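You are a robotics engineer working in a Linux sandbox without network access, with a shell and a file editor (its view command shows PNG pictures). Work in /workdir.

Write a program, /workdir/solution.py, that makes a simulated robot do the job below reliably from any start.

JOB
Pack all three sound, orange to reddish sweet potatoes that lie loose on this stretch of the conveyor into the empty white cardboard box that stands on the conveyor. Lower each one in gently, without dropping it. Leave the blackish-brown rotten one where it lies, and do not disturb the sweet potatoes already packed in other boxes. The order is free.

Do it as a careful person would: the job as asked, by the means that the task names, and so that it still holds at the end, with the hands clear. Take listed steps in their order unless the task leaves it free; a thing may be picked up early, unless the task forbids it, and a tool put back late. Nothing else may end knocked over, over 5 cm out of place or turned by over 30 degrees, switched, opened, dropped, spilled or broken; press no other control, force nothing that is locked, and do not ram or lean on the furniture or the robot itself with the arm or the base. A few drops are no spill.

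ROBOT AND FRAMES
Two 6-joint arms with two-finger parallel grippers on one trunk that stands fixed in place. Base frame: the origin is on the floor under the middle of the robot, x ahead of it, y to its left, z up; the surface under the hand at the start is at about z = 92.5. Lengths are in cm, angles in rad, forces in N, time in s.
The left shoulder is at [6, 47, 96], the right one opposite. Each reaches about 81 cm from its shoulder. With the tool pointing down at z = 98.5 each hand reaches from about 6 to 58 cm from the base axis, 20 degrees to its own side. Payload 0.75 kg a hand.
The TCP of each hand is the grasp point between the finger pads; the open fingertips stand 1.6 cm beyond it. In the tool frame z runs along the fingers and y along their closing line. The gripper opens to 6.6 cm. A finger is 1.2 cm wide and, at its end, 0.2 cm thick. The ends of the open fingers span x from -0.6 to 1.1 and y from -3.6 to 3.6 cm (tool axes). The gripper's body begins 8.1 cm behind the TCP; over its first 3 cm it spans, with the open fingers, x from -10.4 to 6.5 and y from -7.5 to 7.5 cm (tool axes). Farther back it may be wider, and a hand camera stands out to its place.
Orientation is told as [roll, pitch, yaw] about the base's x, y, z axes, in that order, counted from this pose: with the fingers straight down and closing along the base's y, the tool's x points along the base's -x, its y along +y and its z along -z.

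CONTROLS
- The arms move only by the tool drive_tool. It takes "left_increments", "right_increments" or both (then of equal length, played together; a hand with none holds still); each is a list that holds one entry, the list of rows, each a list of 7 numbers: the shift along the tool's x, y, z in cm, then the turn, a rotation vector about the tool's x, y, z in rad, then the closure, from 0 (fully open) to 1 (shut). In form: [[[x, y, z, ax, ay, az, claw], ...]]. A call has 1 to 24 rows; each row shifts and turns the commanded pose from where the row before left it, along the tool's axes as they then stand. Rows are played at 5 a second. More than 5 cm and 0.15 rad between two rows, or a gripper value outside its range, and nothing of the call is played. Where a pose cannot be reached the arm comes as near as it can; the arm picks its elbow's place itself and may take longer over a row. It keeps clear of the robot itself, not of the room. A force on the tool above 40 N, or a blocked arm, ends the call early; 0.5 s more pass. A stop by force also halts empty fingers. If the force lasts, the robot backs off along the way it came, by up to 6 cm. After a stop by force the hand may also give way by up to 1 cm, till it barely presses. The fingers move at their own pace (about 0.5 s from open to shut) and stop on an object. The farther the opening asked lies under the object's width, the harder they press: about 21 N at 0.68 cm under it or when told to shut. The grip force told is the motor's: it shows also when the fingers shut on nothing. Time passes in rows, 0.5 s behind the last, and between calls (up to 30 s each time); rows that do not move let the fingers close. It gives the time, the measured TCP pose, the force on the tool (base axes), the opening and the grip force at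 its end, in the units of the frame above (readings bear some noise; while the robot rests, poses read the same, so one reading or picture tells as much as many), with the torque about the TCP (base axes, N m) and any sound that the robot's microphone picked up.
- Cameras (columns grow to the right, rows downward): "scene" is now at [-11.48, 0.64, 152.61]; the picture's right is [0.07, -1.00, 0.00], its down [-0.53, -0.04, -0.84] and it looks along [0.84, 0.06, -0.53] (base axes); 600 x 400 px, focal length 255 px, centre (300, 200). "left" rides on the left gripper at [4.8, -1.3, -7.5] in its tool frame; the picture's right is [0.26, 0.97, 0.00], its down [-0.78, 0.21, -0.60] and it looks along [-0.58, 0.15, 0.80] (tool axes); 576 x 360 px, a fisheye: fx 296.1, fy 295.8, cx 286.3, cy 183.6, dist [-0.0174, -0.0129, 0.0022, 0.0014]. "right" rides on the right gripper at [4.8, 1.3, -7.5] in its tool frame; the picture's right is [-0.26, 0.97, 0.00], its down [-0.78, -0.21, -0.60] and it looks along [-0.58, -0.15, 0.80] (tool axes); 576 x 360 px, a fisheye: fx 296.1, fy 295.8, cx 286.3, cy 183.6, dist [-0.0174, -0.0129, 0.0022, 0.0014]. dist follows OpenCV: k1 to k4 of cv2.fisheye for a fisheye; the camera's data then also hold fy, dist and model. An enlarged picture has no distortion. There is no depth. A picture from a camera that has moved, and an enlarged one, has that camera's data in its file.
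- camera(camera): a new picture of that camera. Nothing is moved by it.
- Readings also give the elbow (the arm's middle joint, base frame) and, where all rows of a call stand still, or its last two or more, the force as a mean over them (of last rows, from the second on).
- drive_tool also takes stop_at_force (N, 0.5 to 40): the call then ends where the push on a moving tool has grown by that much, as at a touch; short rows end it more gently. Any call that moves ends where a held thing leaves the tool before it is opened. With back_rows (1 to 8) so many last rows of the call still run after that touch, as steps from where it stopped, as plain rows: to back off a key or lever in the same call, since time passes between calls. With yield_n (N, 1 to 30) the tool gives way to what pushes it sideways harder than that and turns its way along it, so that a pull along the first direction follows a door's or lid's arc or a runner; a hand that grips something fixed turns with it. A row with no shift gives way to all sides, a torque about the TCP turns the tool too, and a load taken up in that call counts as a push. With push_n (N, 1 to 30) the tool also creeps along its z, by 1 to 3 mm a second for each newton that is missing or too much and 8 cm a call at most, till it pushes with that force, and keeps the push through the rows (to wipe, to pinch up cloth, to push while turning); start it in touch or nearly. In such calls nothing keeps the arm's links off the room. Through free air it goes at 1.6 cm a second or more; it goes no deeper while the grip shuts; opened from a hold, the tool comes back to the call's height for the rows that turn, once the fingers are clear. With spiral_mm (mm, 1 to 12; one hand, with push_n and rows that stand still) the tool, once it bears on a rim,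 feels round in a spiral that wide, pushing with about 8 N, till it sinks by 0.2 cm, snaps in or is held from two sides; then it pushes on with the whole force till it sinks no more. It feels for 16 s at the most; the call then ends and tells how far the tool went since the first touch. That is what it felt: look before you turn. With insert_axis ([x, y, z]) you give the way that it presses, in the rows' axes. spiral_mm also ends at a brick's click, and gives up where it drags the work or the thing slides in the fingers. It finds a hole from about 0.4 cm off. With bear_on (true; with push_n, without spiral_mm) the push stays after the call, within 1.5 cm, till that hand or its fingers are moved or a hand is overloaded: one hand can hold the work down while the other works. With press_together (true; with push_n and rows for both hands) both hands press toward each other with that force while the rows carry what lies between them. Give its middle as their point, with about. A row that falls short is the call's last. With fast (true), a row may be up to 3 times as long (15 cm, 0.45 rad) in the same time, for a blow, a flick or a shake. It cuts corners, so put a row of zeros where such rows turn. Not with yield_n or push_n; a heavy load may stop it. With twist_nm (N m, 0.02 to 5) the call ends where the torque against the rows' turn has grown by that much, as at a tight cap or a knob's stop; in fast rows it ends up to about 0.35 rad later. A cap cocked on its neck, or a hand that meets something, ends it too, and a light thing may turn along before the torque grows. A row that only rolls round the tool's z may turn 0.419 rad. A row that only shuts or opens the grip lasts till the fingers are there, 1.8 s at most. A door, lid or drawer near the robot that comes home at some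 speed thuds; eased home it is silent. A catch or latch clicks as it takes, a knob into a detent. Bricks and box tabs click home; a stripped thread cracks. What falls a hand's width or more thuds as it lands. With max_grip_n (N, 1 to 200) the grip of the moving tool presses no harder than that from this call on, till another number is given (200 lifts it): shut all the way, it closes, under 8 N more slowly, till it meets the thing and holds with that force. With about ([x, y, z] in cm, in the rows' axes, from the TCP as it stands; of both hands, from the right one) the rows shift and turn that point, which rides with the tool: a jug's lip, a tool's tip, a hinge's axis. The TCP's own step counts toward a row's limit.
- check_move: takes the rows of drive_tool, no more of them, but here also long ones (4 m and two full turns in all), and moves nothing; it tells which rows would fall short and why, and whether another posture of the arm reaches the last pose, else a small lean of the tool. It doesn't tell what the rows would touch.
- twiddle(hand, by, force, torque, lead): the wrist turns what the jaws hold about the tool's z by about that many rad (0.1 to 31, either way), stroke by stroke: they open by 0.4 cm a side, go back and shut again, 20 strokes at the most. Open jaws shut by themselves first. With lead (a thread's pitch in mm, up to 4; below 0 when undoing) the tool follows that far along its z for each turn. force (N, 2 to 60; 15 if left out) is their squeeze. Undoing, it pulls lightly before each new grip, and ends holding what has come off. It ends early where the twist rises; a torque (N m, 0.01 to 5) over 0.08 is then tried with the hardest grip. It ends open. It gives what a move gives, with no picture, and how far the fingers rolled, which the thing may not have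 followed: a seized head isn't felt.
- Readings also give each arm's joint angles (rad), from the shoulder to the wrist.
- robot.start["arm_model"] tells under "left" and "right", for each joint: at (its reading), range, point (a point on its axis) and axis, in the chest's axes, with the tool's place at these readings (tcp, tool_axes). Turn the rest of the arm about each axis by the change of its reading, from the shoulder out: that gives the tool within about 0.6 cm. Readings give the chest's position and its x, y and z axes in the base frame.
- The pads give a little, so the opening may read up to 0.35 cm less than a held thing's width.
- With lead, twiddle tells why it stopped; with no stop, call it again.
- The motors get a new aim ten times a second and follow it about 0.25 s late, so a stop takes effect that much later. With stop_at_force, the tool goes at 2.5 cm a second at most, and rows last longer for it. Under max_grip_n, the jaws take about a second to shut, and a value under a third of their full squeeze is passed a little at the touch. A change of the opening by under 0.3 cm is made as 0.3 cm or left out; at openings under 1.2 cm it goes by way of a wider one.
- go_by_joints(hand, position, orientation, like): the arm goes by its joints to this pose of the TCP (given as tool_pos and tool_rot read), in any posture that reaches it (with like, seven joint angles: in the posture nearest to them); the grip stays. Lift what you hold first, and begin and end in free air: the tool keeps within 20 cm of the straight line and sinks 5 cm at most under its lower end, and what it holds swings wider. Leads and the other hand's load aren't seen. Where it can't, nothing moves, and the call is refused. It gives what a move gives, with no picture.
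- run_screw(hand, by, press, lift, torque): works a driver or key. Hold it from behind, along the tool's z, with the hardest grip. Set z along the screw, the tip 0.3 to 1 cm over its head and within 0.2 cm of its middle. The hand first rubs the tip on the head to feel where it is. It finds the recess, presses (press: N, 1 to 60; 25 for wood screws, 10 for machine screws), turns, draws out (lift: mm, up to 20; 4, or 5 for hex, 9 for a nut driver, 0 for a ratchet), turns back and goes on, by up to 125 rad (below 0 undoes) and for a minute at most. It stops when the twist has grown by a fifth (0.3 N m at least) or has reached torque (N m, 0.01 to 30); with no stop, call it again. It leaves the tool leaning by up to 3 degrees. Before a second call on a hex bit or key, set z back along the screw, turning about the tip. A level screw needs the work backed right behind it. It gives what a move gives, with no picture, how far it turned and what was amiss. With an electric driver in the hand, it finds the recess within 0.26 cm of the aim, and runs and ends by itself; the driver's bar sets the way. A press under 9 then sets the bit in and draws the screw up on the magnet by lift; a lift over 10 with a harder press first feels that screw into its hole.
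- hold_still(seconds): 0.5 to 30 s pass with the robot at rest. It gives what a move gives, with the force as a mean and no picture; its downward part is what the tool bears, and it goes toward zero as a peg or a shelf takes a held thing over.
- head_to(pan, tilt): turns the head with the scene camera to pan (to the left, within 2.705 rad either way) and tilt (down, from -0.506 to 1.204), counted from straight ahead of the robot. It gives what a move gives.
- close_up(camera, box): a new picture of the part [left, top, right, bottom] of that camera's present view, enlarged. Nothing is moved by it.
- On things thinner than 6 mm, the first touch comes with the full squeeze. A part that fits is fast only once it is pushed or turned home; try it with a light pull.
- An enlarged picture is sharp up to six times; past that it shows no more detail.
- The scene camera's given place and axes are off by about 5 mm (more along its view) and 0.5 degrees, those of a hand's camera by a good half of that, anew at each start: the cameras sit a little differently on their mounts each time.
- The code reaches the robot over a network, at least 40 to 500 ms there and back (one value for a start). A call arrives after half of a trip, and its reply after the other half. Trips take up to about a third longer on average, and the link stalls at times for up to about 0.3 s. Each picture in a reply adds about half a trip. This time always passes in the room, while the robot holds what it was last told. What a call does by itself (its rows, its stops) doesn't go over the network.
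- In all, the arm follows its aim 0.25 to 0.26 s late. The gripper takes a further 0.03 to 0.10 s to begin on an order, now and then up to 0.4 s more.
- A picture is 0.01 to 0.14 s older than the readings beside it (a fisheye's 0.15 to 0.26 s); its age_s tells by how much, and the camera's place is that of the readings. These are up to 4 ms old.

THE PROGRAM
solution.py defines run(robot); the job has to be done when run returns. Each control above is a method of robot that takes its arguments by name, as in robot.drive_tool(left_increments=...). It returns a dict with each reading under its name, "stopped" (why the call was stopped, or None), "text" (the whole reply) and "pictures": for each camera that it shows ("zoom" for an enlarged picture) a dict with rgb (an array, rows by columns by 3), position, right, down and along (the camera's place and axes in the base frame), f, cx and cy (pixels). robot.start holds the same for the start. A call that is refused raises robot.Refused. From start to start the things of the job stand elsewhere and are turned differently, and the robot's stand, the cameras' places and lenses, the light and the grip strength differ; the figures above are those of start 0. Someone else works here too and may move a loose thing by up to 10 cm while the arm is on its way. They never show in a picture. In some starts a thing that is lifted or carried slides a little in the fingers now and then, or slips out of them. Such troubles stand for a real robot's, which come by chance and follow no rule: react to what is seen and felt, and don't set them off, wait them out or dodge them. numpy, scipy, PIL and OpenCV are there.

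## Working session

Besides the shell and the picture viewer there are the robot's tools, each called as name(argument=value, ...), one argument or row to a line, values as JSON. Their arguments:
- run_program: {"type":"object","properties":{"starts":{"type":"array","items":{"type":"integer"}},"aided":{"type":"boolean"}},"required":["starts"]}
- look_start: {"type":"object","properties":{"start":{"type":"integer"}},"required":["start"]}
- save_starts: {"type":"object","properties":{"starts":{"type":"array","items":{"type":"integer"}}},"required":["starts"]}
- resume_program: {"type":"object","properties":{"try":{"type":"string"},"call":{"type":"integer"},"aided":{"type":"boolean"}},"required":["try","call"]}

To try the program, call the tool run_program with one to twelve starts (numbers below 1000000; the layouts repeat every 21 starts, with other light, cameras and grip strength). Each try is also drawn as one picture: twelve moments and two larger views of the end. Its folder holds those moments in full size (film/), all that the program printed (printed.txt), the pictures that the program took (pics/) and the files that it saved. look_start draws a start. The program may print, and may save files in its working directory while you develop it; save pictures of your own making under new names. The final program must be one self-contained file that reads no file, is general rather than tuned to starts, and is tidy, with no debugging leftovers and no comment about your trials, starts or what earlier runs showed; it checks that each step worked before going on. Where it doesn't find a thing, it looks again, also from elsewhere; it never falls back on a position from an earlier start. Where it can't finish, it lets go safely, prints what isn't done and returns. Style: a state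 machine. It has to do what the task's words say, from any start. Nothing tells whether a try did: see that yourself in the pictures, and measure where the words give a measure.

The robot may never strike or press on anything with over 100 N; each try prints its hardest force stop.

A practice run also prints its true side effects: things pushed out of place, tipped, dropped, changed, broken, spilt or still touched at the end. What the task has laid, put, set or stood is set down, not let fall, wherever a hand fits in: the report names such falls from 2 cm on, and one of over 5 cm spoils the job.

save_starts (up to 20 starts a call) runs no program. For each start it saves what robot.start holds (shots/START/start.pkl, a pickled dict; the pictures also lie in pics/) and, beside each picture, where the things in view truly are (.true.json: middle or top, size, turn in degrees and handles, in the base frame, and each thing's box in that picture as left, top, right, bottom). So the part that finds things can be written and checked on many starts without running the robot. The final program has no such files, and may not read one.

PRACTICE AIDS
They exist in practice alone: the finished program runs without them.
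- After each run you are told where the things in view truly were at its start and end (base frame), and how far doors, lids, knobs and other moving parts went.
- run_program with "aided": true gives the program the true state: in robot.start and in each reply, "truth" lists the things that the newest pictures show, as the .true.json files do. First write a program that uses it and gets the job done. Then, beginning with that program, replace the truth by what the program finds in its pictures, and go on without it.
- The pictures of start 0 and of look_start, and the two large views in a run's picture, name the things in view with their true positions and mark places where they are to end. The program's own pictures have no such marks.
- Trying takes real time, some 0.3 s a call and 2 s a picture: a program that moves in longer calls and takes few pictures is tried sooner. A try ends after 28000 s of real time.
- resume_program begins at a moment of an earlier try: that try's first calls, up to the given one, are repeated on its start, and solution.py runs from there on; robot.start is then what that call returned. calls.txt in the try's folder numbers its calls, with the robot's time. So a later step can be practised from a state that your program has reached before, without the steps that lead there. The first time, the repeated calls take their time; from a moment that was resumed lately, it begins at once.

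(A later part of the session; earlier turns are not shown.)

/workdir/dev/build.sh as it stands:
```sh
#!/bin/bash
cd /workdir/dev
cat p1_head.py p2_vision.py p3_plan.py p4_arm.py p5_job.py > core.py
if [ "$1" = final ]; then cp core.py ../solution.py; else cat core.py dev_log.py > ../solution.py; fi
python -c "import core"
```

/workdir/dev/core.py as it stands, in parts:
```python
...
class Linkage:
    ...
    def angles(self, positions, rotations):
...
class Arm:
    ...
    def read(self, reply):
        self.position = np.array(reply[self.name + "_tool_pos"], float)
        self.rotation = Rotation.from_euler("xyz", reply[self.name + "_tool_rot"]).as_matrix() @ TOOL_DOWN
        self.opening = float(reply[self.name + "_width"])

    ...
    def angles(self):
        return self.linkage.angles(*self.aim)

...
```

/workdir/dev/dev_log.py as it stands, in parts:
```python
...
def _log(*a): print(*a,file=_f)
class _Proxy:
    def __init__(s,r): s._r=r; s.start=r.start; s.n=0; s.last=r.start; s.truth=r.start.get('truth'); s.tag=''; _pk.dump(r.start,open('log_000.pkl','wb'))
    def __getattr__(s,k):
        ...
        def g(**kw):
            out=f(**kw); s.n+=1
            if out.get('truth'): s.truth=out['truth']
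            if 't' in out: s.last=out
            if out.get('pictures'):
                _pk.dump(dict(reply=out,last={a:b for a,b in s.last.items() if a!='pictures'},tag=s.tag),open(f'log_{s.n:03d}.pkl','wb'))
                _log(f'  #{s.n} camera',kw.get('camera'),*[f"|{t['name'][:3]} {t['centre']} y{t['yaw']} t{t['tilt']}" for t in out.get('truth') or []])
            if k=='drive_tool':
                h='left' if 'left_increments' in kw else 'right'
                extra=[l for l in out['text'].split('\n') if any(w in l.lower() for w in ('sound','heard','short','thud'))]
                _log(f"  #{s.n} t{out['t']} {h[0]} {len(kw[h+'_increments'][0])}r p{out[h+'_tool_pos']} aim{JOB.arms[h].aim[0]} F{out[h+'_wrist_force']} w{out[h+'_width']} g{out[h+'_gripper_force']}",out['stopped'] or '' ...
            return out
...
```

View /workdir/runs/007_start0/film.png

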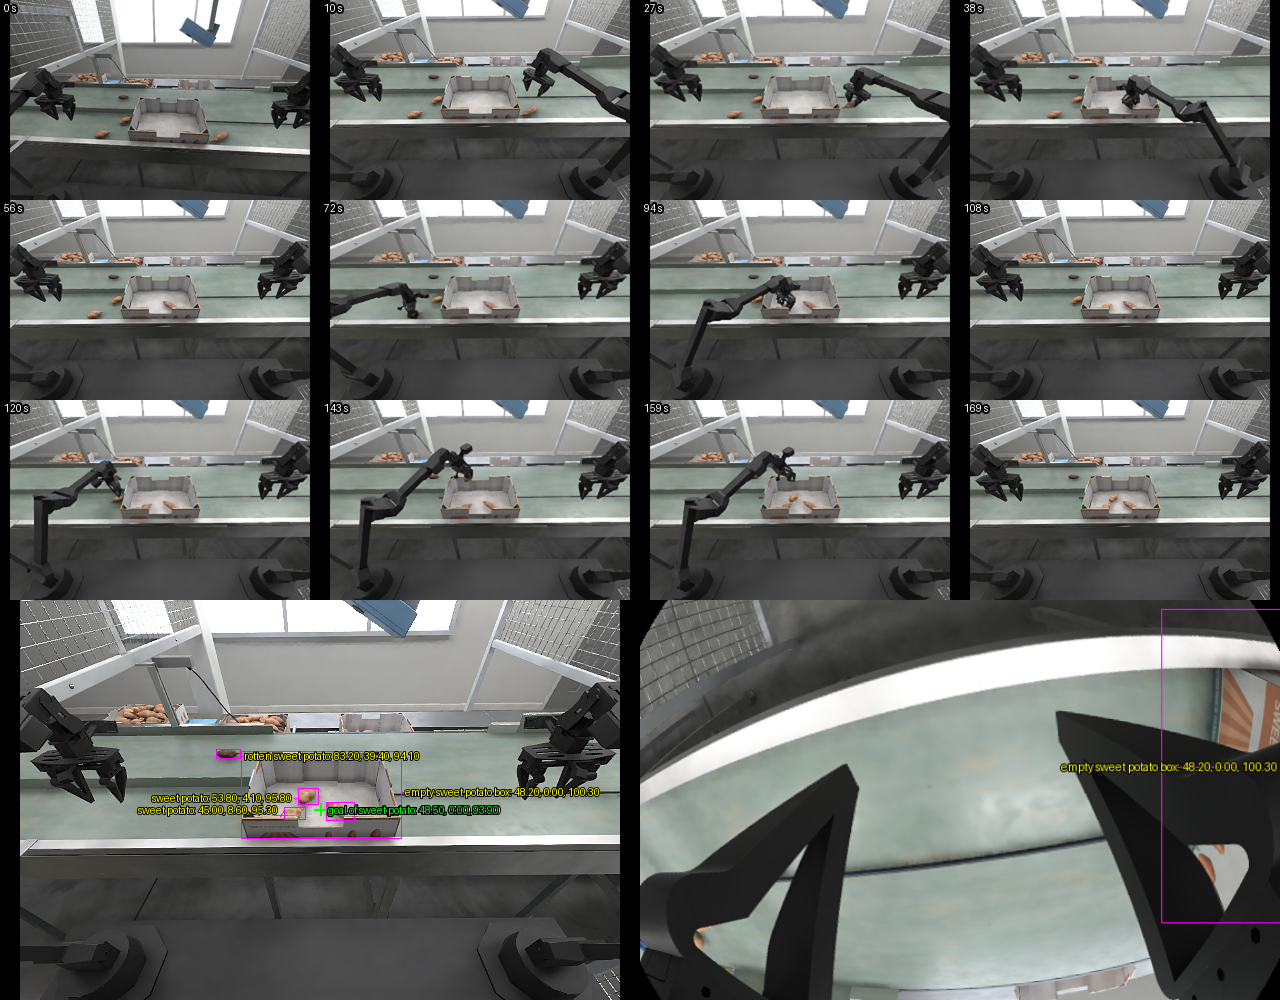

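```bash
cd /workdir/runs/007_start0; cut -c1-210 trace.txt
```

```text
SURVEY
  #2 camera scene |swe [42.1, -30.3, 94.1] y120.0 t0 |emp [48.2, 0.0, 100.3] y90.0 t3 |swe [40.5, 39.4, 94.4] y-62.0 t0 |swe [52.8, 29.6, 94.4] y131.0 t0 |rot [83.2, 39.4, 94.1] y-88.0 t0
  box [48.81 -0.05  1.22] {'left': 32.7, 'right': 33.7} 
    [39.71 39.61 94.3 ] y119 7.6x4.6 s0.21 
    [ 42.73 -31.07  94.3 ] y122 13.5x3.8 s0.17 
    [53.14 29.19 94.3 ] y135 8.0x4.6 s0.39* 
    [82.66 39.7  94.3 ] y90 8.1x2.3 s-0.36
CHOOSE
INSPECT
  #3 t6.7 r 11r p[40.54, -28.32, 110.23] aim[ 40.89 -28.07 110.3 ] F[-14.7, -8.1, -9.0] w6.59 g0.0 
  #4 camera scene |swe [42.1, -30.3, 94.1] y120.0 t0 |emp [48.2, 0.0, 100.3] y90.0 t3 |swe [40.5, 39.4, 94.4] y-62.0 t0 |swe [52.8, 29.6, 94.4] y131.0 t0 |rot [83.2, 39.4, 94.1] y-88.0 t0
  #5 camera right |swe [42.1, -30.3, 94.1] y120.0 t0 |emp [48.2, 0.0, 100.3] y90.0 t3 |swe [40.5, 39.4, 94.4] y-62.0 t0 |swe [52.8, 29.6, 94.4] y131.0 t0 |rot [83.2, 39.4, 94.1] y-88.0 t0
  sight True [ 42.02 -30.23  94.11] y119 13.1x3.8 s0.14* tilt [0. 0. 0.] rail 32.6
  plan [ 42.14 -30.45  94.41] z[ 0.  0. -1.] y[0.87 0.48 0.  ] o6.6 d1.3 s0.0 c0.2
INSPECT
  #6 t9.6 r 3r p[40.3, -27.36, 110.22] aim[ 40.31 -27.15 110.11] F[-6.6, -4.7, -0.9] w6.59 g0.1 
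  #7 camera scene |swe [42.1, -30.3, 94.1] y120.0 t0 |emp [48.2, 0.0, 100.3] y90.0 t3 |swe [40.5, 39.4, 94.4] y-62.0 t0 |swe [52.8, 29.6, 94.4] y131.0 t0 |rot [83.2, 39.4, 94.1] y-88.0 t0
  #8 camera right |swe [42.1, -30.3, 94.1] y120.0 t0 |emp [48.2, 0.0, 100.3] y90.0 t3 |swe [40.5, 39.4, 94.4] y-62.0 t0 |swe [52.8, 29.6, 94.4] y131.0 t0 |rot [83.2, 39.4, 94.1] y-88.0 t0
  sight True [ 41.91 -30.16  94.09] y119 13.3x3.8 s0.16 tilt [0. 0. 0.] rail 32.6
  plan [ 42.03 -30.38  94.39] z[ 0.  0. -1.] y[0.87 0.48 0.  ] o6.6 d1.3 s0.0 c0.2
APPROACH
  #9 t12.9 r 5r p[41.17, -28.72, 102.82] aim[ 41.18 -28.84 102.39] F[1.5, 2.1, 6.4] w6.59 g0.1 
  #10 camera right |swe [42.1, -30.3, 94.1] y120.0 t0 |emp [48.2, 0.0, 100.3] y90.0 t3 |swe [40.5, 39.4, 94.4] y-62.0 t0 |swe [52.8, 29.6, 94.4] y131.0 t0 |rot [83.2, 39.4, 94.1] y-88.0 t0
  sight True [ 42.04 -30.09  94.09] y119 13.3x3.8 s0.16 tilt [ 0.23 -0.43  0.08] rail 32.9
  plan [ 42.16 -30.31  94.39] z[ 0.  0. -1.] y[0.87 0.48 0.  ] o6.6 d1.3 s0.0 c0.2
  #11 t14.8 r 1r p[41.36, -28.97, 101.4] aim[ 41.43 -29.09 100.96] F[1.2, 2.2, 6.5] w6.59 g0.0 
  #12 t16.2 r 3r p[41.81, -29.56, 98.62] aim[ 41.78 -29.62  98.15] F[1.5, 1.9, 6.2] w6.59 g0.1 
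  #13 camera right |swe [42.1, -30.3, 94.1] y120.0 t0 |emp [48.2, 0.0, 100.3] y90.0 t3 |swe [40.5, 39.4, 94.4] y-62.0 t0 |swe [52.8, 29.6, 94.4] y131.0 t0 |rot [83.2, 39.4, 94.1] y-88.0 t0
  sight True [ 42.03 -30.1   94.09] y119 13.3x3.8 s0.16 tilt [ 0.22 -0.41  0.07] rail 32.9
  #14 t18.3 r 3r p[41.79, -29.56, 98.53] aim[ 41.78 -29.62  98.15] F[1.2, 0.8, 6.3] w6.59 g0.0 
  #15 t19.5 r 2r p[41.85, -29.69, 97.37] aim[ 41.82 -29.81  97.01] F[-3.9, -1.0, 3.1] w6.59 g0.0 
  #16 t20.8 r 2r p[42.04, -30.1, 96.05] aim[ 41.96 -30.15  95.53] F[1.5, 1.5, 6.9] w6.59 g0.0 
  #17 t22.2 r 3r p[42.18, -30.26, 94.32] aim[ 42.07 -30.37  93.87] F[1.7, 2.0, 5.9] w6.59 g0.2 
GRASP
  #18 t24.8 r 7r p[42.22, -30.29, 94.22] aim[ 42.07 -30.37  93.87] F[0.4, 0.7, 5.1] w3.53 g21.4 
LIFT
  #19 t27.3 r 8r p[42.1, -30.36, 100.16] aim[ 42.19 -30.36 101.87] F[0.2, 1.4, -10.7] w3.53 g20.8 
  #20 camera right |swe [42.2, -30.3, 100.1] y120.0 t3 |emp [48.2, 0.0, 100.3] y90.0 t3 |swe [40.5, 39.4, 94.4] y-62.0 t0 |swe [52.8, 29.6, 94.4] y131.0 t0 |rot [83.2, 39.4, 94.1] y-88.0 t0
CARRY
  #21 t32.4 r 18r p[43.12, -9.76, 113.72] aim[ 43.11  -9.61 114.16] F[-18.6, -20.0, -17.6] w3.53 g21.3 
  #22 camera scene |swe [43.1, -9.8, 113.6] y-135.0 t17 |emp [48.2, 0.0, 100.3] y90.0 t3 |swe [40.5, 39.4, 94.4] y-62.0 t0 |swe [52.8, 29.6, 94.4] y131.0 t0 |rot [83.2, 39.4, 94.1] y-88.0 t0
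  place [45.25 -7.45 95.42] z[ 0.  0. -1.] c0.0
LOWER
  #23 t36.3 r 12r p[45.26, -7.55, 95.73] aim[45.26 -7.45 96.18] F[-23.5, -23.3, -8.5] w3.49 g21.0 
  #24 t37.4 r 1r p[45.35, -7.44, 95.69] aim[45.26 -7.45 95.88] F[6.9, 6.1, 5.5] w3.49 g20.8 
  #25 t38.4 r 1r p[45.35, -7.52, 95.15] aim[45.26 -7.45 95.58] F[20.7, 19.5, 14.1] w3.49 g21.0 
  #26 t39.5 r 1r p[45.35, -7.52, 95.14] aim[45.26 -7.45 95.28] F[20.2, 19.4, 15.8] w3.49 g20.5 
  #27 t40.5 r 1r p[45.37, -7.5, 95.14] aim[45.26 -7.45 94.98] F[17.4, 17.4, 18.2] w3.49 g20.3 
  #28 camera right |swe [45.3, -7.5, 95.1] y-134.0 t2 |emp [48.2, 0.0, 100.3] y90.0 t3 |swe [40.5, 39.4, 94.4] y-62.0 t0 |swe [52.8, 29.6, 94.4] y131.0 t0 |rot [83.2, 39.4, 94.1] y-88.0 t0
RELEASE
  #29 t42.9 r 5r p[45.71, -7.78, 95.16] aim[45.26 -7.45 94.98] F[18.7, 15.3, 17.7] w4.97 g0.0 
  #30 t45.7 r 10r p[43.7, -9.22, 111.57] aim[ 43.11  -9.61 114.16] F[1.7, 1.3, -5.8] w5.0 g0.1 
COUNT
  #31 t47.2 r 3r p[43.6, -9.19, 111.98] aim[ 43.11  -9.61 114.16] F[19.9, 18.7, 11.6] w6.59 g0.2 
  #32 t49.8 r 9r p[41.78, -17.68, 118.55] aim[ 41.27 -18.48 119.98] F[19.4, 15.5, 16.1] w6.59 g0.0 
  #33 camera right |swe [45.3, -7.5, 95.1] y-134.0 t3 |emp [48.2, 0.0, 100.3] y90.0 t3 |swe [40.5, 39.4, 94.4] y-62.0 t0 |swe [52.8, 29.6, 94.4] y131.0 t0 |rot [83.2, 39.4, 94.1] y-88.0 t0
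  packed 
    [44.96 -6.44 95.42] y46 14.2x3.8 s0.01
RETIRE
  #34 t54.2 r 15r p[30.49, -46.83, 115.68] aim[ 30.01 -46.98 115.85] F[12.6, 1.0, 9.2] w6.59 g0.0 
SURVEY
  #36 camera scene |swe [45.3, -7.5, 95.1] y-134.0 t3 |emp [48.2, 0.0, 100.3] y90.0 t3 |swe [40.5, 39.4, 94.4] y-62.0 t0 |swe [52.8, 29.6, 94.4] y131.0 t0 |rot [83.2, 39.4, 94.1] y-88.0 t0
  box [48.81 -0.05  1.22] {'left': 32.8, 'right': 33.7} 
    [39.73 39.62 94.3 ] y119 7.5x4.7 s0.21 
    [53.14 29.16 94.3 ] y136 8.1x4.6 s0.39* 
    [82.6  39.69 94.3 ] y90 8.1x2.3 s-0.37
CHOOSE
INSPECT
  #37 t60.1 l 11r p[37.6, 42.81, 110.19] aim[ 38.    42.69 110.3 ] F[-13.4, 2.1, -9.0] w6.59 g0.1 
  #38 camera scene |swe [45.3, -7.5, 95.1] y-134.0 t3 |emp [48.2, 0.0, 100.3] y90.0 t3 |swe [40.5, 39.4, 94.4] y-62.0 t0 |swe [52.8, 29.6, 94.4] y131.0 t0 |rot [83.2, 39.4, 94.1] y-88.0 t0
  #39 camera left |swe [45.3, -7.5, 95.1] y-134.0 t3 |emp [48.2, 0.0, 100.3] y90.0 t3 |swe [40.5, 39.4, 94.4] y-62.0 t0 |swe [52.8, 29.6, 94.4] y131.0 t0 |rot [83.2, 39.4, 94.1] y-88.0 t0
  sight True [40.12 40.51 94.46] y120 7.5x4.3 s0.23 tilt [0. 0. 0.] rail 32.8
  plan [40.25 40.29 94.46] z[ 0.  0. -1.] y[0.86 0.51 0.  ] o6.6 d1.6 s0.0 c0.1
APPROACH
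  #40 t63.4 l 5r p[39.38, 41.87, 103.08] aim[ 39.36  41.81 102.46] F[2.3, 0.9, 7.8] w6.59 g0.0 
  #41 camera left |swe [45.3, -7.5, 95.1] y-134.0 t3 |emp [48.2, 0.0, 100.3] y90.0 t3 |swe [40.5, 39.4, 94.4] y-62.0 t0 |swe [52.8, 29.6, 94.4] y131.0 t0 |rot [83.2, 39.4, 94.1] y-88.0 t0
  sight True [40.07 39.94 94.32] y119 7.6x4.4 s0.20 tilt [-1.49  0.36 -0.41] rail 32.8
  plan [40.2  39.73 94.42] z[ 0.  0. -1.] y[0.87 0.49 0.  ] o6.6 d1.5 s0.0 c0.1
  #42 t65.2 l 1r p[39.43, 41.09, 101.33] aim[ 39.42  41.01 100.8 ] F[2.9, 0.3, 7.9] w6.59 g0.0 
  #43 t66.7 l 3r p[39.87, 40.57, 98.64] aim[39.73 40.45 98.09] F[3.1, -0.1, 7.8] w6.59 g0.1 
  #44 camera left |swe [45.3, -7.5, 95.1] y-134.0 t3 |emp [48.2, 0.0, 100.3] y90.0 t3 |swe [40.5, 39.4, 94.4] y-62.0 t0 |swe [52.8, 29.6, 94.4] y131.0 t0 |rot [83.2, 39.4, 94.1] y-88.0 t0
  sight True [40.19 39.82 94.34] y120 7.6x4.4 s0.18 tilt [-1.89  0.11 -0.32] rail 32.8
  #45 t68.8 l 3r p[39.84, 40.55, 98.56] aim[39.73 40.45 98.09] F[0.0, 1.0, 6.2] w6.59 g0.0 
  #46 t70.0 l 2r p[40.01, 40.15, 97.47] aim[39.88 40.08 96.95] F[2.7, 0.4, 7.2] w6.59 g0.1 
  #47 t71.2 l 2r p[40.2, 39.95, 95.91] aim[40.02 39.82 95.4 ] F[3.5, -0.4, 7.2] w6.59 g0.1 
  #48 t72.5 l 2r p[40.32, 39.58, 94.4] aim[40.13 39.48 93.91] F[3.2, -0.3, 6.9] w6.59 g0.1 
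GRASP
  #49 t75.1 l 7r p[40.3, 39.56, 94.3] aim[40.13 39.48 93.91] F[-1.1, 1.0, 5.3] w4.14 g20.7 
LIFT
  #50 t77.6 l 8r p[40.13, 39.38, 100.63] aim[ 40.2   39.22 101.91] F[-0.8, 1.0, -10.3] w4.1 g20.6 
  #51 camera left |swe [45.3, -7.5, 95.1] y-134.0 t3 |emp [48.2, 0.0, 100.3] y90.0 t3 |swe [40.2, 39.1, 100.7] y-61.0 t3 |swe [52.8, 29.6, 94.4] y131.0 t0 |rot [83.2, 39.4, 94.1] y-88.0 t0
CARRY
  #52 t81.5 l 12r p[42.75, 11.02, 113.9] aim[ 42.68  10.87 114.19] F[-18.7, 19.4, -19.0] w4.1 g20.4 
  #53 camera scene |swe [45.3, -7.5, 95.1] y-134.0 t3 |emp [48.2, 0.0, 100.3] y90.0 t3 |swe [42.8, 10.9, 114.0] y-46.0 t20 |swe [52.8, 29.6, 94.4] y131.0 t0 |rot [83.2, 39.4, 94.1] y-88.0 t0
  place [44.9   8.69 95.46] z[ 0. -0. -1.] c0.0
LOWER
  #54 t85.5 l 12r p[44.97, 8.75, 96.19] aim[44.9   8.69 96.22] F[-13.4, 12.4, -3.0] w4.1 g21.2 
  #55 t86.6 l 1r p[45.03, 8.72, 95.97] aim[44.9   8.69 95.92] F[5.6, -5.6, 7.1] w4.1 g20.7 
  #56 t87.6 l 1r p[44.99, 8.73, 95.46] aim[44.9   8.69 95.62] F[8.0, -8.3, 6.4] w4.1 g20.8 
  #57 t88.7 l 1r p[45.04, 8.73, 95.27] aim[44.9   8.69 95.32] F[17.8, -17.3, 15.5] w4.14 g20.7 
  #58 t89.7 l 1r p[45.04, 8.72, 95.26] aim[44.9   8.69 95.02] F[17.6, -16.0, 17.5] w4.1 g20.6 
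  #59 t90.8 l 1r p[45.05, 8.71, 95.26] aim[44.9   8.69 94.72] F[16.8, -16.6, 18.8] w4.1 g20.2 
  #60 camera left |swe [45.3, -7.5, 95.1] y-134.0 t3 |emp [48.2, 0.0, 100.3] y90.0 t3 |swe [45.1, 8.7, 95.4] y-46.0 t3 |swe [52.8, 29.6, 94.4] y131.0 t0 |rot [83.2, 39.4, 94.1] y-88.0 t0
RELEASE
  #61 t94.0 l 5r p[45.02, 8.73, 95.3] aim[44.9   8.69 94.72] F[-4.7, 5.6, -2.9] w5.62 g0.2 
  #62 t97.0 l 10r p[43.13, 10.33, 111.82] aim[ 42.68  10.87 114.19] F[2.1, -0.4, -7.9] w5.62 g0.1 
COUNT
  #63 t98.6 l 3r p[43.12, 10.37, 112.15] aim[ 42.68  10.87 114.19] F[12.2, -11.7, 5.3] w6.59 g0.0 
  #64 t101.5 l 9r p[41.38, 17.78, 118.45] aim[ 41.01  18.32 119.96] F[13.3, -11.7, 10.1] w6.59 g0.2 
  #65 camera left |swe [45.3, -7.5, 95.1] y-134.0 t3 |emp [48.2, 0.0, 100.3] y90.0 t3 |swe [45.0, 8.6, 95.3] y-46.0 t3 |swe [52.8, 29.6, 94.4] y131.0 t0 |rot [83.2, 39.4, 94.1] y-88.0 t0
  packed 
    [46.29 -6.05 95.4 ] y46 13.4x3.7 s-0.03 
    [44.88  9.37 95.4 ] y136 7.7x4.3 s0.02
RETIRE
  #66 t105.9 l 15r p[30.42, 46.77, 115.66] aim[ 30.02  47.01 115.8 ] F[13.1, -1.8, 9.3] w6.59 g0.1 
SURVEY
  #68 camera scene |swe [45.3, -7.5, 95.1] y-134.0 t3 |emp [48.2, 0.0, 100.3] y90.0 t3 |swe [45.0, 8.6, 95.3] y-46.0 t3 |swe [52.8, 29.6, 94.4] y131.0 t0 |rot [83.2, 39.4, 94.1] y-88.0 t0
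  box [48.81 -0.05  1.22] {'left': 32.8, 'right': 33.8} 
    [53.12 29.17 94.3 ] y136 8.1x4.6 s0.38* 
    [82.61 39.67 94.3 ] y91 7.9x2.4 s-0.37
CHOOSE
INSPECT
  #69 t113.8 l 22r p[54.11, 27.64, 108.36] aim[ 54.01  27.52 108.51] F[7.4, -2.9, 7.0] w6.59 g0.0 
  #70 camera scene |swe [45.3, -7.5, 95.1] y-134.0 t3 |emp [48.2, 0.0, 100.3] y90.0 t3 |swe [45.0, 8.6, 95.3] y-46.0 t3 |swe [52.8, 29.6, 94.4] y131.0 t0 |rot [83.2, 39.4, 94.1] y-88.0 t0
  #71 camera left |swe [45.3, -7.5, 95.1] y-134.0 t3 |emp [48.2, 0.0, 100.3] y90.0 t3 |swe [45.0, 8.6, 95.3] y-46.0 t3 |swe [52.8, 29.6, 94.4] y131.0 t0 |rot [83.2, 39.4, 94.1] y-88.0 t0
  sight True [53.22 29.6  94.43] y131 7.9x4.4 s0.45 tilt [0. 0. 0.] rail 33.0
  plan [53.05 29.79 95.53] z[ 0.  0. -1.] y[-0.75 -0.66  0.  ] o6.6 d1.6 s1.1 c0.3
APPROACH
  #72 t117.0 l 4r p[54.23, 28.29, 103.89] aim[ 54.21  28.47 103.53] F[6.3, -2.5, 8.4] w6.59 g0.1 
  #73 camera left |swe [45.3, -7.5, 95.1] y-134.0 t3 |emp [48.2, 0.0, 100.3] y90.0 t3 |swe [45.0, 8.6, 95.3] y-46.0 t3 |swe [52.8, 29.6, 94.4] y131.0 t0 |rot [83.2, 39.4, 94.1] y-88.0 t0
  sight True [53.14 29.39 94.35] y131 7.8x4.5 s0.46 tilt [-0.69  0.34  0.04] rail 33.0
  plan [52.97 29.58 95.45] z[ 0.  0. -1.] y[-0.76 -0.65  0.  ] o6.6 d1.6 s1.1 c0.3
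  #74 t119.0 l 1r p[54.08, 28.4, 100.42] aim[ 53.96  28.59 102.1 ] F[21.9, -8.7, 4.9] w6.59 g0.0 
  #75 t120.2 l 2r p[53.61, 28.82, 99.6] aim[ 53.45  29.07 101.33] F[27.1, -12.7, 5.4] w6.59 g0.1 
  #76 camera left |swe [45.3, -7.5, 95.1] y-134.0 t3 |emp [48.2, 0.0, 100.3] y90.0 t3 |swe [45.0, 8.6, 95.3] y-46.0 t3 |swe [52.8, 29.6, 94.4] y131.0 t0 |rot [83.2, 39.4, 94.1] y-88.0 t0
  sight True [53.05 29.37 94.38] y131 7.9x4.5 s0.47 tilt [-0.87  0.64  0.16] rail 33.0
  #77 t122.3 l 3r p[53.53, 28.85, 99.55] aim[ 53.45  29.07 101.33] F[21.7, -8.8, 3.3] w6.59 g0.1 
  #78 t123.5 l 2r p[53.33, 28.98, 98.56] aim[ 53.24  29.28 100.23] F[26.6, -10.6, 4.7] w6.59 g0.0 
  #79 t125.0 l 3r p[53.01, 29.39, 96.96] aim[53.01 29.61 98.62] F[25.3, -11.1, 3.2] w6.59 g0.1 
  #80 t126.2 l 2r p[52.81, 29.66, 95.56] aim[52.88 29.78 97.11] F[24.0, -10.1, 3.1] w6.59 g0.1 
GRASP
  #81 t127.9 l 4r p[52.82, 29.71, 95.56] aim[52.88 29.78 97.11] F[23.5, -9.2, 2.5] w4.9 g0.0 
  #82 t129.3 l 3r p[53.02, 29.62, 95.03] aim[52.95 29.64 95.9 ] F[17.5, -5.5, 3.7] w4.9 g0.0 
  #83 t132.0 l 7r p[53.01, 29.61, 94.86] aim[52.95 29.64 95.9 ] F[12.1, -4.1, -0.6] w4.28 g21.2 
LIFT
  #84 t134.4 l 8r p[52.8, 29.62, 102.02] aim[ 52.58  29.65 103.89] F[-6.3, 2.7, -10.9] w4.28 g20.5 
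  #85 camera left |swe [45.3, -7.5, 95.1] y-134.0 t3 |emp [48.2, 0.0, 100.3] y90.0 t3 |swe [45.0, 8.6, 95.3] y-46.0 t3 |swe [52.7, 29.7, 101.6] y130.0 t1 |rot [83.2, 39.4, 94.1] y-88.0 t0
CARRY
  #86 t138.9 l 14r p[52.08, 19.81, 114.56] aim[ 51.22   6.32 115.  ] F[-21.0, 12.2, -15.7] w4.28 g21.1 
  #87 t142.8 l 14r p[51.26, 6.36, 114.4] aim[ 51.22   6.32 115.  ] F[-14.8, 14.3, -10.1] w4.28 g20.4 
  #88 camera scene |swe [45.3, -7.5, 95.1] y-134.0 t3 |emp [48.2, 0.0, 100.3] y90.0 t3 |swe [45.0, 8.6, 95.3] y-46.0 t3 |swe [51.6, 6.3, 114.1] y-45.0 t40 |rot [83.2, 39.4, 94.1] y-88.0 t0
  place [53.37  4.38 96.22] z[ 0.29 -0.26 -0.92] c1.0
LOWER
  #89 t146.6 l 12r p[53.29, 4.32, 96.98] aim[53.37  4.39 96.98] F[-15.1, 11.4, 0.9] w4.28 g20.4 
  #90 t147.7 l 1r p[53.48, 4.22, 96.83] aim[53.37  4.39 96.68] F[11.1, -9.9, 10.4] w4.28 g20.7 
  #91 t148.8 l 1r p[53.52, 4.19, 96.49] aim[53.37  4.39 96.38] F[15.9, -16.1, 12.3] w4.25 g20.0 
  #92 t149.8 l 1r p[53.59, 4.18, 96.22] aim[53.37  4.39 96.08] F[24.1, -21.8, 15.8] w4.21 g20.0 
  #93 t150.8 l 1r p[53.6, 4.17, 96.21] aim[53.37  4.39 95.78] F[19.5, -16.8, 15.0] w4.21 g20.0 
  #94 t151.9 l 1r p[53.6, 4.16, 96.2] aim[53.37  4.39 95.48] F[21.4, -19.1, 16.7] w4.21 g19.3 
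  #95 camera left |swe [45.3, -7.5, 95.1] y-134.0 t3 |emp [48.2, 0.0, 100.3] y90.0 t3 |swe [45.0, 8.6, 95.3] y-46.0 t3 |swe [53.9, 4.2, 95.8] y-41.0 t3 |rot [83.2, 39.4, 94.1] y-88.0 t0
RELEASE
  #96 t155.1 l 5r p[53.63, 4.12, 96.34] aim[53.37  4.39 95.48] F[9.0, -8.0, 4.5] w5.62 g0.0 
  #97 t157.9 l 10r p[51.64, 5.76, 112.56] aim[ 51.22   6.32 115.  ] F[21.2, -18.5, 11.7] w5.62 g0.0 
COUNT
  #98 t159.4 l 3r p[51.52, 5.83, 112.58] aim[ 51.22   6.32 115.  ] F[-5.2, 4.3, -10.7] w6.59 g0.2 
  #99 t162.2 l 10r p[41.54, 17.52, 118.57] aim[ 41.01  18.32 119.96] F[16.9, -15.8, 14.8] w6.59 g0.1 
  #100 camera left |swe [45.3, -7.5, 95.1] y-134.0 t3 |emp [48.2, 0.0, 100.3] y90.0 t3 |swe [45.0, 8.6, 95.3] y-46.0 t3 |swe [53.8, 4.1, 95.8] y-41.0 t3 |rot [83.2, 39.4, 94.1] y-88.0 t0
  packed 
    [46.26 -6.09 95.4 ] y46 13.4x3.7 s-0.04 
    [44.87  9.34 95.4 ] y136 7.7x4.3 s0.05 
    [53.96  4.82 95.4 ] y140 8.1x4.4 s0.20
RETIRE
  #101 t166.7 l 15r p[30.42, 46.79, 115.69] aim[ 30.02  47.01 115.8 ] F[12.3, -1.7, 9.2] w6.59 g0.0 
SURVEY
  #103 camera scene |swe [45.3, -7.5, 95.1] y-134.0 t3 |emp [48.2, 0.0, 100.3] y90.0 t3 |swe [45.0, 8.6, 95.3] y-46.0 t3 |swe [53.8, 4.1, 95.8] y-41.0 t3 |rot [83.2, 39.4, 94.1] y-88.0 t0
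  box [48.81 -0.05  1.22] {'left': 32.8, 'right': 33.900000000000006} 
    [82.63 39.65 94.3 ] y90 8.0x2.3 s-0.36
```

```bash
cd /workdir/dev; python - <<'EOF'
s=open('dev_log.py').read()
s=s.replace('''                _log(f"  #{s.n} t{out['t']} {h[0]} {len(kw[h+'_increments'][0])}r p{out[h+'_tool_pos']} aim{JOB.arms[h].aim[0]} F''','''                A=JOB.arms[h];A.read(out);qa=A.angles;qm=A.linkage.angles(A.position,A.rotation);rel=lambda q:np.degrees(np.r_[q[0],q[1],q[2]-q[1],q[3:]])
                _log(f"  #{s.n} t{out['t']} {h[0]} {len(kw[h+'_increments'][0])}r p{out[h+'_tool_pos']} e{A.position-A.aim[0]} q{rel(qa).round(1)} dq{(rel(qm)-rel(qa)).round(1)} F''')
s=s.replace('''for t in out.get('truth') or []])''','''for t in out.get('truth') or [] if s.seen.get((t['name'],tuple(t['size'])))!=t['centre']])
                s.seen.update({(t['name'],tuple(t['size'])):t['centre'] for t in out.get('truth') or []})''')
s=s.replace("s.tag='';","s.tag=''; s.seen={};")
open('dev_log.py','w').write(s)
EOF
./build.sh; head -c 600 ../runs/007_start0/calls.txt; sed -n 74,75p ../runs/007_start0/calls.txt
```

```text
1 1.5 s head_to
2 1.8 s camera
3 6.7 s drive_tool
4 7.0 s camera
5 7.7 s camera
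6 9.6 s drive_tool
7 10.0 s camera
8 10.6 s camera
9 12.9 s drive_tool
10 13.3 s camera
11 14.8 s drive_tool
12 16.2 s drive_tool
13 16.6 s camera
14 18.3 s drive_tool
15 19.5 s drive_tool
16 20.8 s drive_tool
17 22.2 s drive_tool
18 24.8 s drive_tool
19 27.3 s drive_tool
20 27.6 s camera
21 32.4 s drive_tool
22 32.8 s camera
23 36.3 s drive_tool
24 37.4 s drive_tool
25 38.4 s drive_tool
26 39.5 s drive_tool
27 40.5 s drive_tool
28 40.9 s camera
29 42.9 s drive_tool
30 45.7 s drive_tool
31 47.2 s drive_tool
32 49.874 119.0 s drive_tool
75 120.2 s drive_tool
```

run_program(
  starts=[0,1,2,5,9,14],
  aided=true,
)

```text
start 0: the program ran to its end; ended at 170 s after 103 calls; force stops 0; side effects: none; picture: runs/008_start0/film.png
truly, at the start (base frame, cm): sweet potato middle [42.1, -30.3, 94.1], turned 120.0 degrees; empty sweet potato box middle [48.2, 0.0, 100.3], turned 90.0 degrees; sweet potato middle [40.5, 39.4, 94.4], turned -62.0 degrees; sweet potato middle [52.8, 29.6, 94.4], turned 131.0 degrees; rotten sweet potato middle [83.2, 39.4, 94.1], turned -88.0 degrees
truly, at the end (base frame, cm): sweet potato middle [45.4, -7.5, 95.1], turned -134.0 degrees; empty sweet potato box middle [48.2, 0.0, 100.3], turned 90.0 degrees; sweet potato middle [45.2, 7.2, 95.3], turned -46.0 degrees; sweet potato middle [55.5, 5.8, 95.9], turned -40.0 degrees; rotten sweet potato middle [83.2, 39.4, 94.1], turned -88.0 degrees
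All 3 sound sweet potatoes are in the box.

start 1: the program ran to its end; ended at 135 s after 99 calls; force stops 0; side effects: none; picture: runs/008_start1/film.png
truly, at the start (base frame, cm): sweet potato middle [54.2, -34.5, 94.1], turned 92.0 degrees; empty sweet potato box middle [48.2, 0.0, 100.3], turned 90.0 degrees; sweet potato middle [50.0, 38.4, 94.4], turned 1.0 degrees; sweet potato middle [52.8, 29.6, 94.4], turned 131.0 degrees
truly, at the end (base frame, cm): sweet potato middle [45.4, -7.6, 95.1], turned 40.0 degrees; empty sweet potato box middle [48.2, 0.0, 100.3], turned 90.0 degrees; sweet potato middle [45.1, 7.2, 95.3], turned -47.0 degrees; sweet potato middle [55.4, 7.0, 95.9], turned -43.0 degrees; rotten sweet potato middle [69.6, 18.9, 94.1], turned -11.0 degrees
All 3 sound sweet potatoes are in the box.

start 2: the program ran to its end; ended at 151 s after 113 calls; force stops 0; side effects: none; picture: runs/008_start2/film.png
truly, at the start (base frame, cm): sweet potato middle [46.0, -31.0, 94.1], turned -4.0 degrees; empty sweet potato box middle [48.2, 0.0, 100.3], turned 90.0 degrees; sweet potato middle [36.2, 35.4, 94.4], turned 68.0 degrees; sweet potato middle [52.8, 29.6, 94.4], turned 131.0 degrees; rotten sweet potato middle [76.8, 28.1, 94.1], turned 161.0 degrees
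truly, at the end (base frame, cm): sweet potato middle [45.5, -6.3, 95.1], turned 46.0 degrees; empty sweet potato box middle [48.2, 0.0, 100.3], turned 90.0 degrees; sweet potato middle [54.5, 7.1, 95.8], turned 157.0 degrees; sweet potato middle [45.5, 7.5, 95.4], turned -47.0 degrees; rotten sweet potato middle [76.8, 28.1, 94.1], turned 161.0 degrees
All 3 sound sweet potatoes are in the box.

start 5: the program ran to its end; ended at 169 s after 99 calls; force stops 0; side effects: none; picture: runs/008_start5/film.png
truly, at the start (base frame, cm): sweet potato middle [40.8, -48.7, 94.1], turned -70.0 degrees; empty sweet potato box middle [48.2, -5.0, 100.3], turned 90.0 degrees; sweet potato middle [40.0, 20.8, 94.4], turned -139.0 degrees; sweet potato middle [52.8, 24.6, 94.4], turned 131.0 degrees; rotten sweet potato middle [70.6, 34.1, 94.1], turned -21.0 degrees
truly, at the end (base frame, cm): sweet potato middle [45.8, -7.2, 95.1], turned 46.0 degrees; empty sweet potato box middle [48.2, -5.0, 100.3], turned 90.0 degrees; sweet potato middle [45.2, 3.6, 95.3], turned 135.0 degrees; sweet potato middle [52.0, 2.8, 95.7], turned 125.0 degrees; rotten sweet potato middle [70.6, 34.1, 94.1], turned -21.0 degrees
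All 3 sound sweet potatoes are in the box.

start 9: the program ran to its end; ended at 163 s after 100 calls; force stops 0; side effects: none; picture: runs/008_start9/film.png
truly, at the start (base frame, cm): sweet potato middle [43.2, -36.8, 94.1], turned -166.0 degrees; empty sweet potato box middle [43.2, 5.0, 100.3], turned 90.0 degrees; sweet potato middle [34.2, 31.4, 94.4], turned 110.0 degrees; sweet potato middle [47.8, 34.6, 94.4], turned 131.0 degrees; rotten sweet potato middle [72.8, 41.4, 94.1], turned -128.0 degrees
truly, at the end (base frame, cm): sweet potato middle [40.9, -4.6, 95.1], turned -137.0 degrees; empty sweet potato box middle [43.2, 5.0, 100.3], turned 90.0 degrees; sweet potato middle [36.9, 13.8, 95.2], turned -49.0 degrees; sweet potato middle [44.6, 7.9, 95.6], turned 137.0 degrees; rotten sweet potato middle [72.8, 41.4, 94.1], turned -128.0 degrees
All 3 sound sweet potatoes are in the box.

start 14: the program ran to its end; ended at 156 s after 95 calls; force stops 0; side effects: none; picture: runs/008_start14/film.png
truly, at the start (base frame, cm): sweet potato middle [47.6, -34.8, 94.1], turned 102.0 degrees; empty sweet potato box middle [48.2, 0.0, 100.3], turned 90.0 degrees; sweet potato middle [39.1, 41.2, 94.4], turned 13.0 degrees; sweet potato middle [52.8, 29.6, 94.4], turned 131.0 degrees
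truly, at the end (base frame, cm): sweet potato middle [46.2, -7.3, 95.1], turned 43.0 degrees; empty sweet potato box middle [48.2, 0.0, 100.3], turned 90.0 degrees; sweet potato middle [45.6, 7.8, 95.3], turned -47.0 degrees; sweet potato middle [53.2, 5.7, 95.8], turned 167.0 degrees; rotten sweet potato middle [79.1, 17.6, 94.1], turned 158.0 degrees
All 3 sound sweet potatoes are in the box.
```

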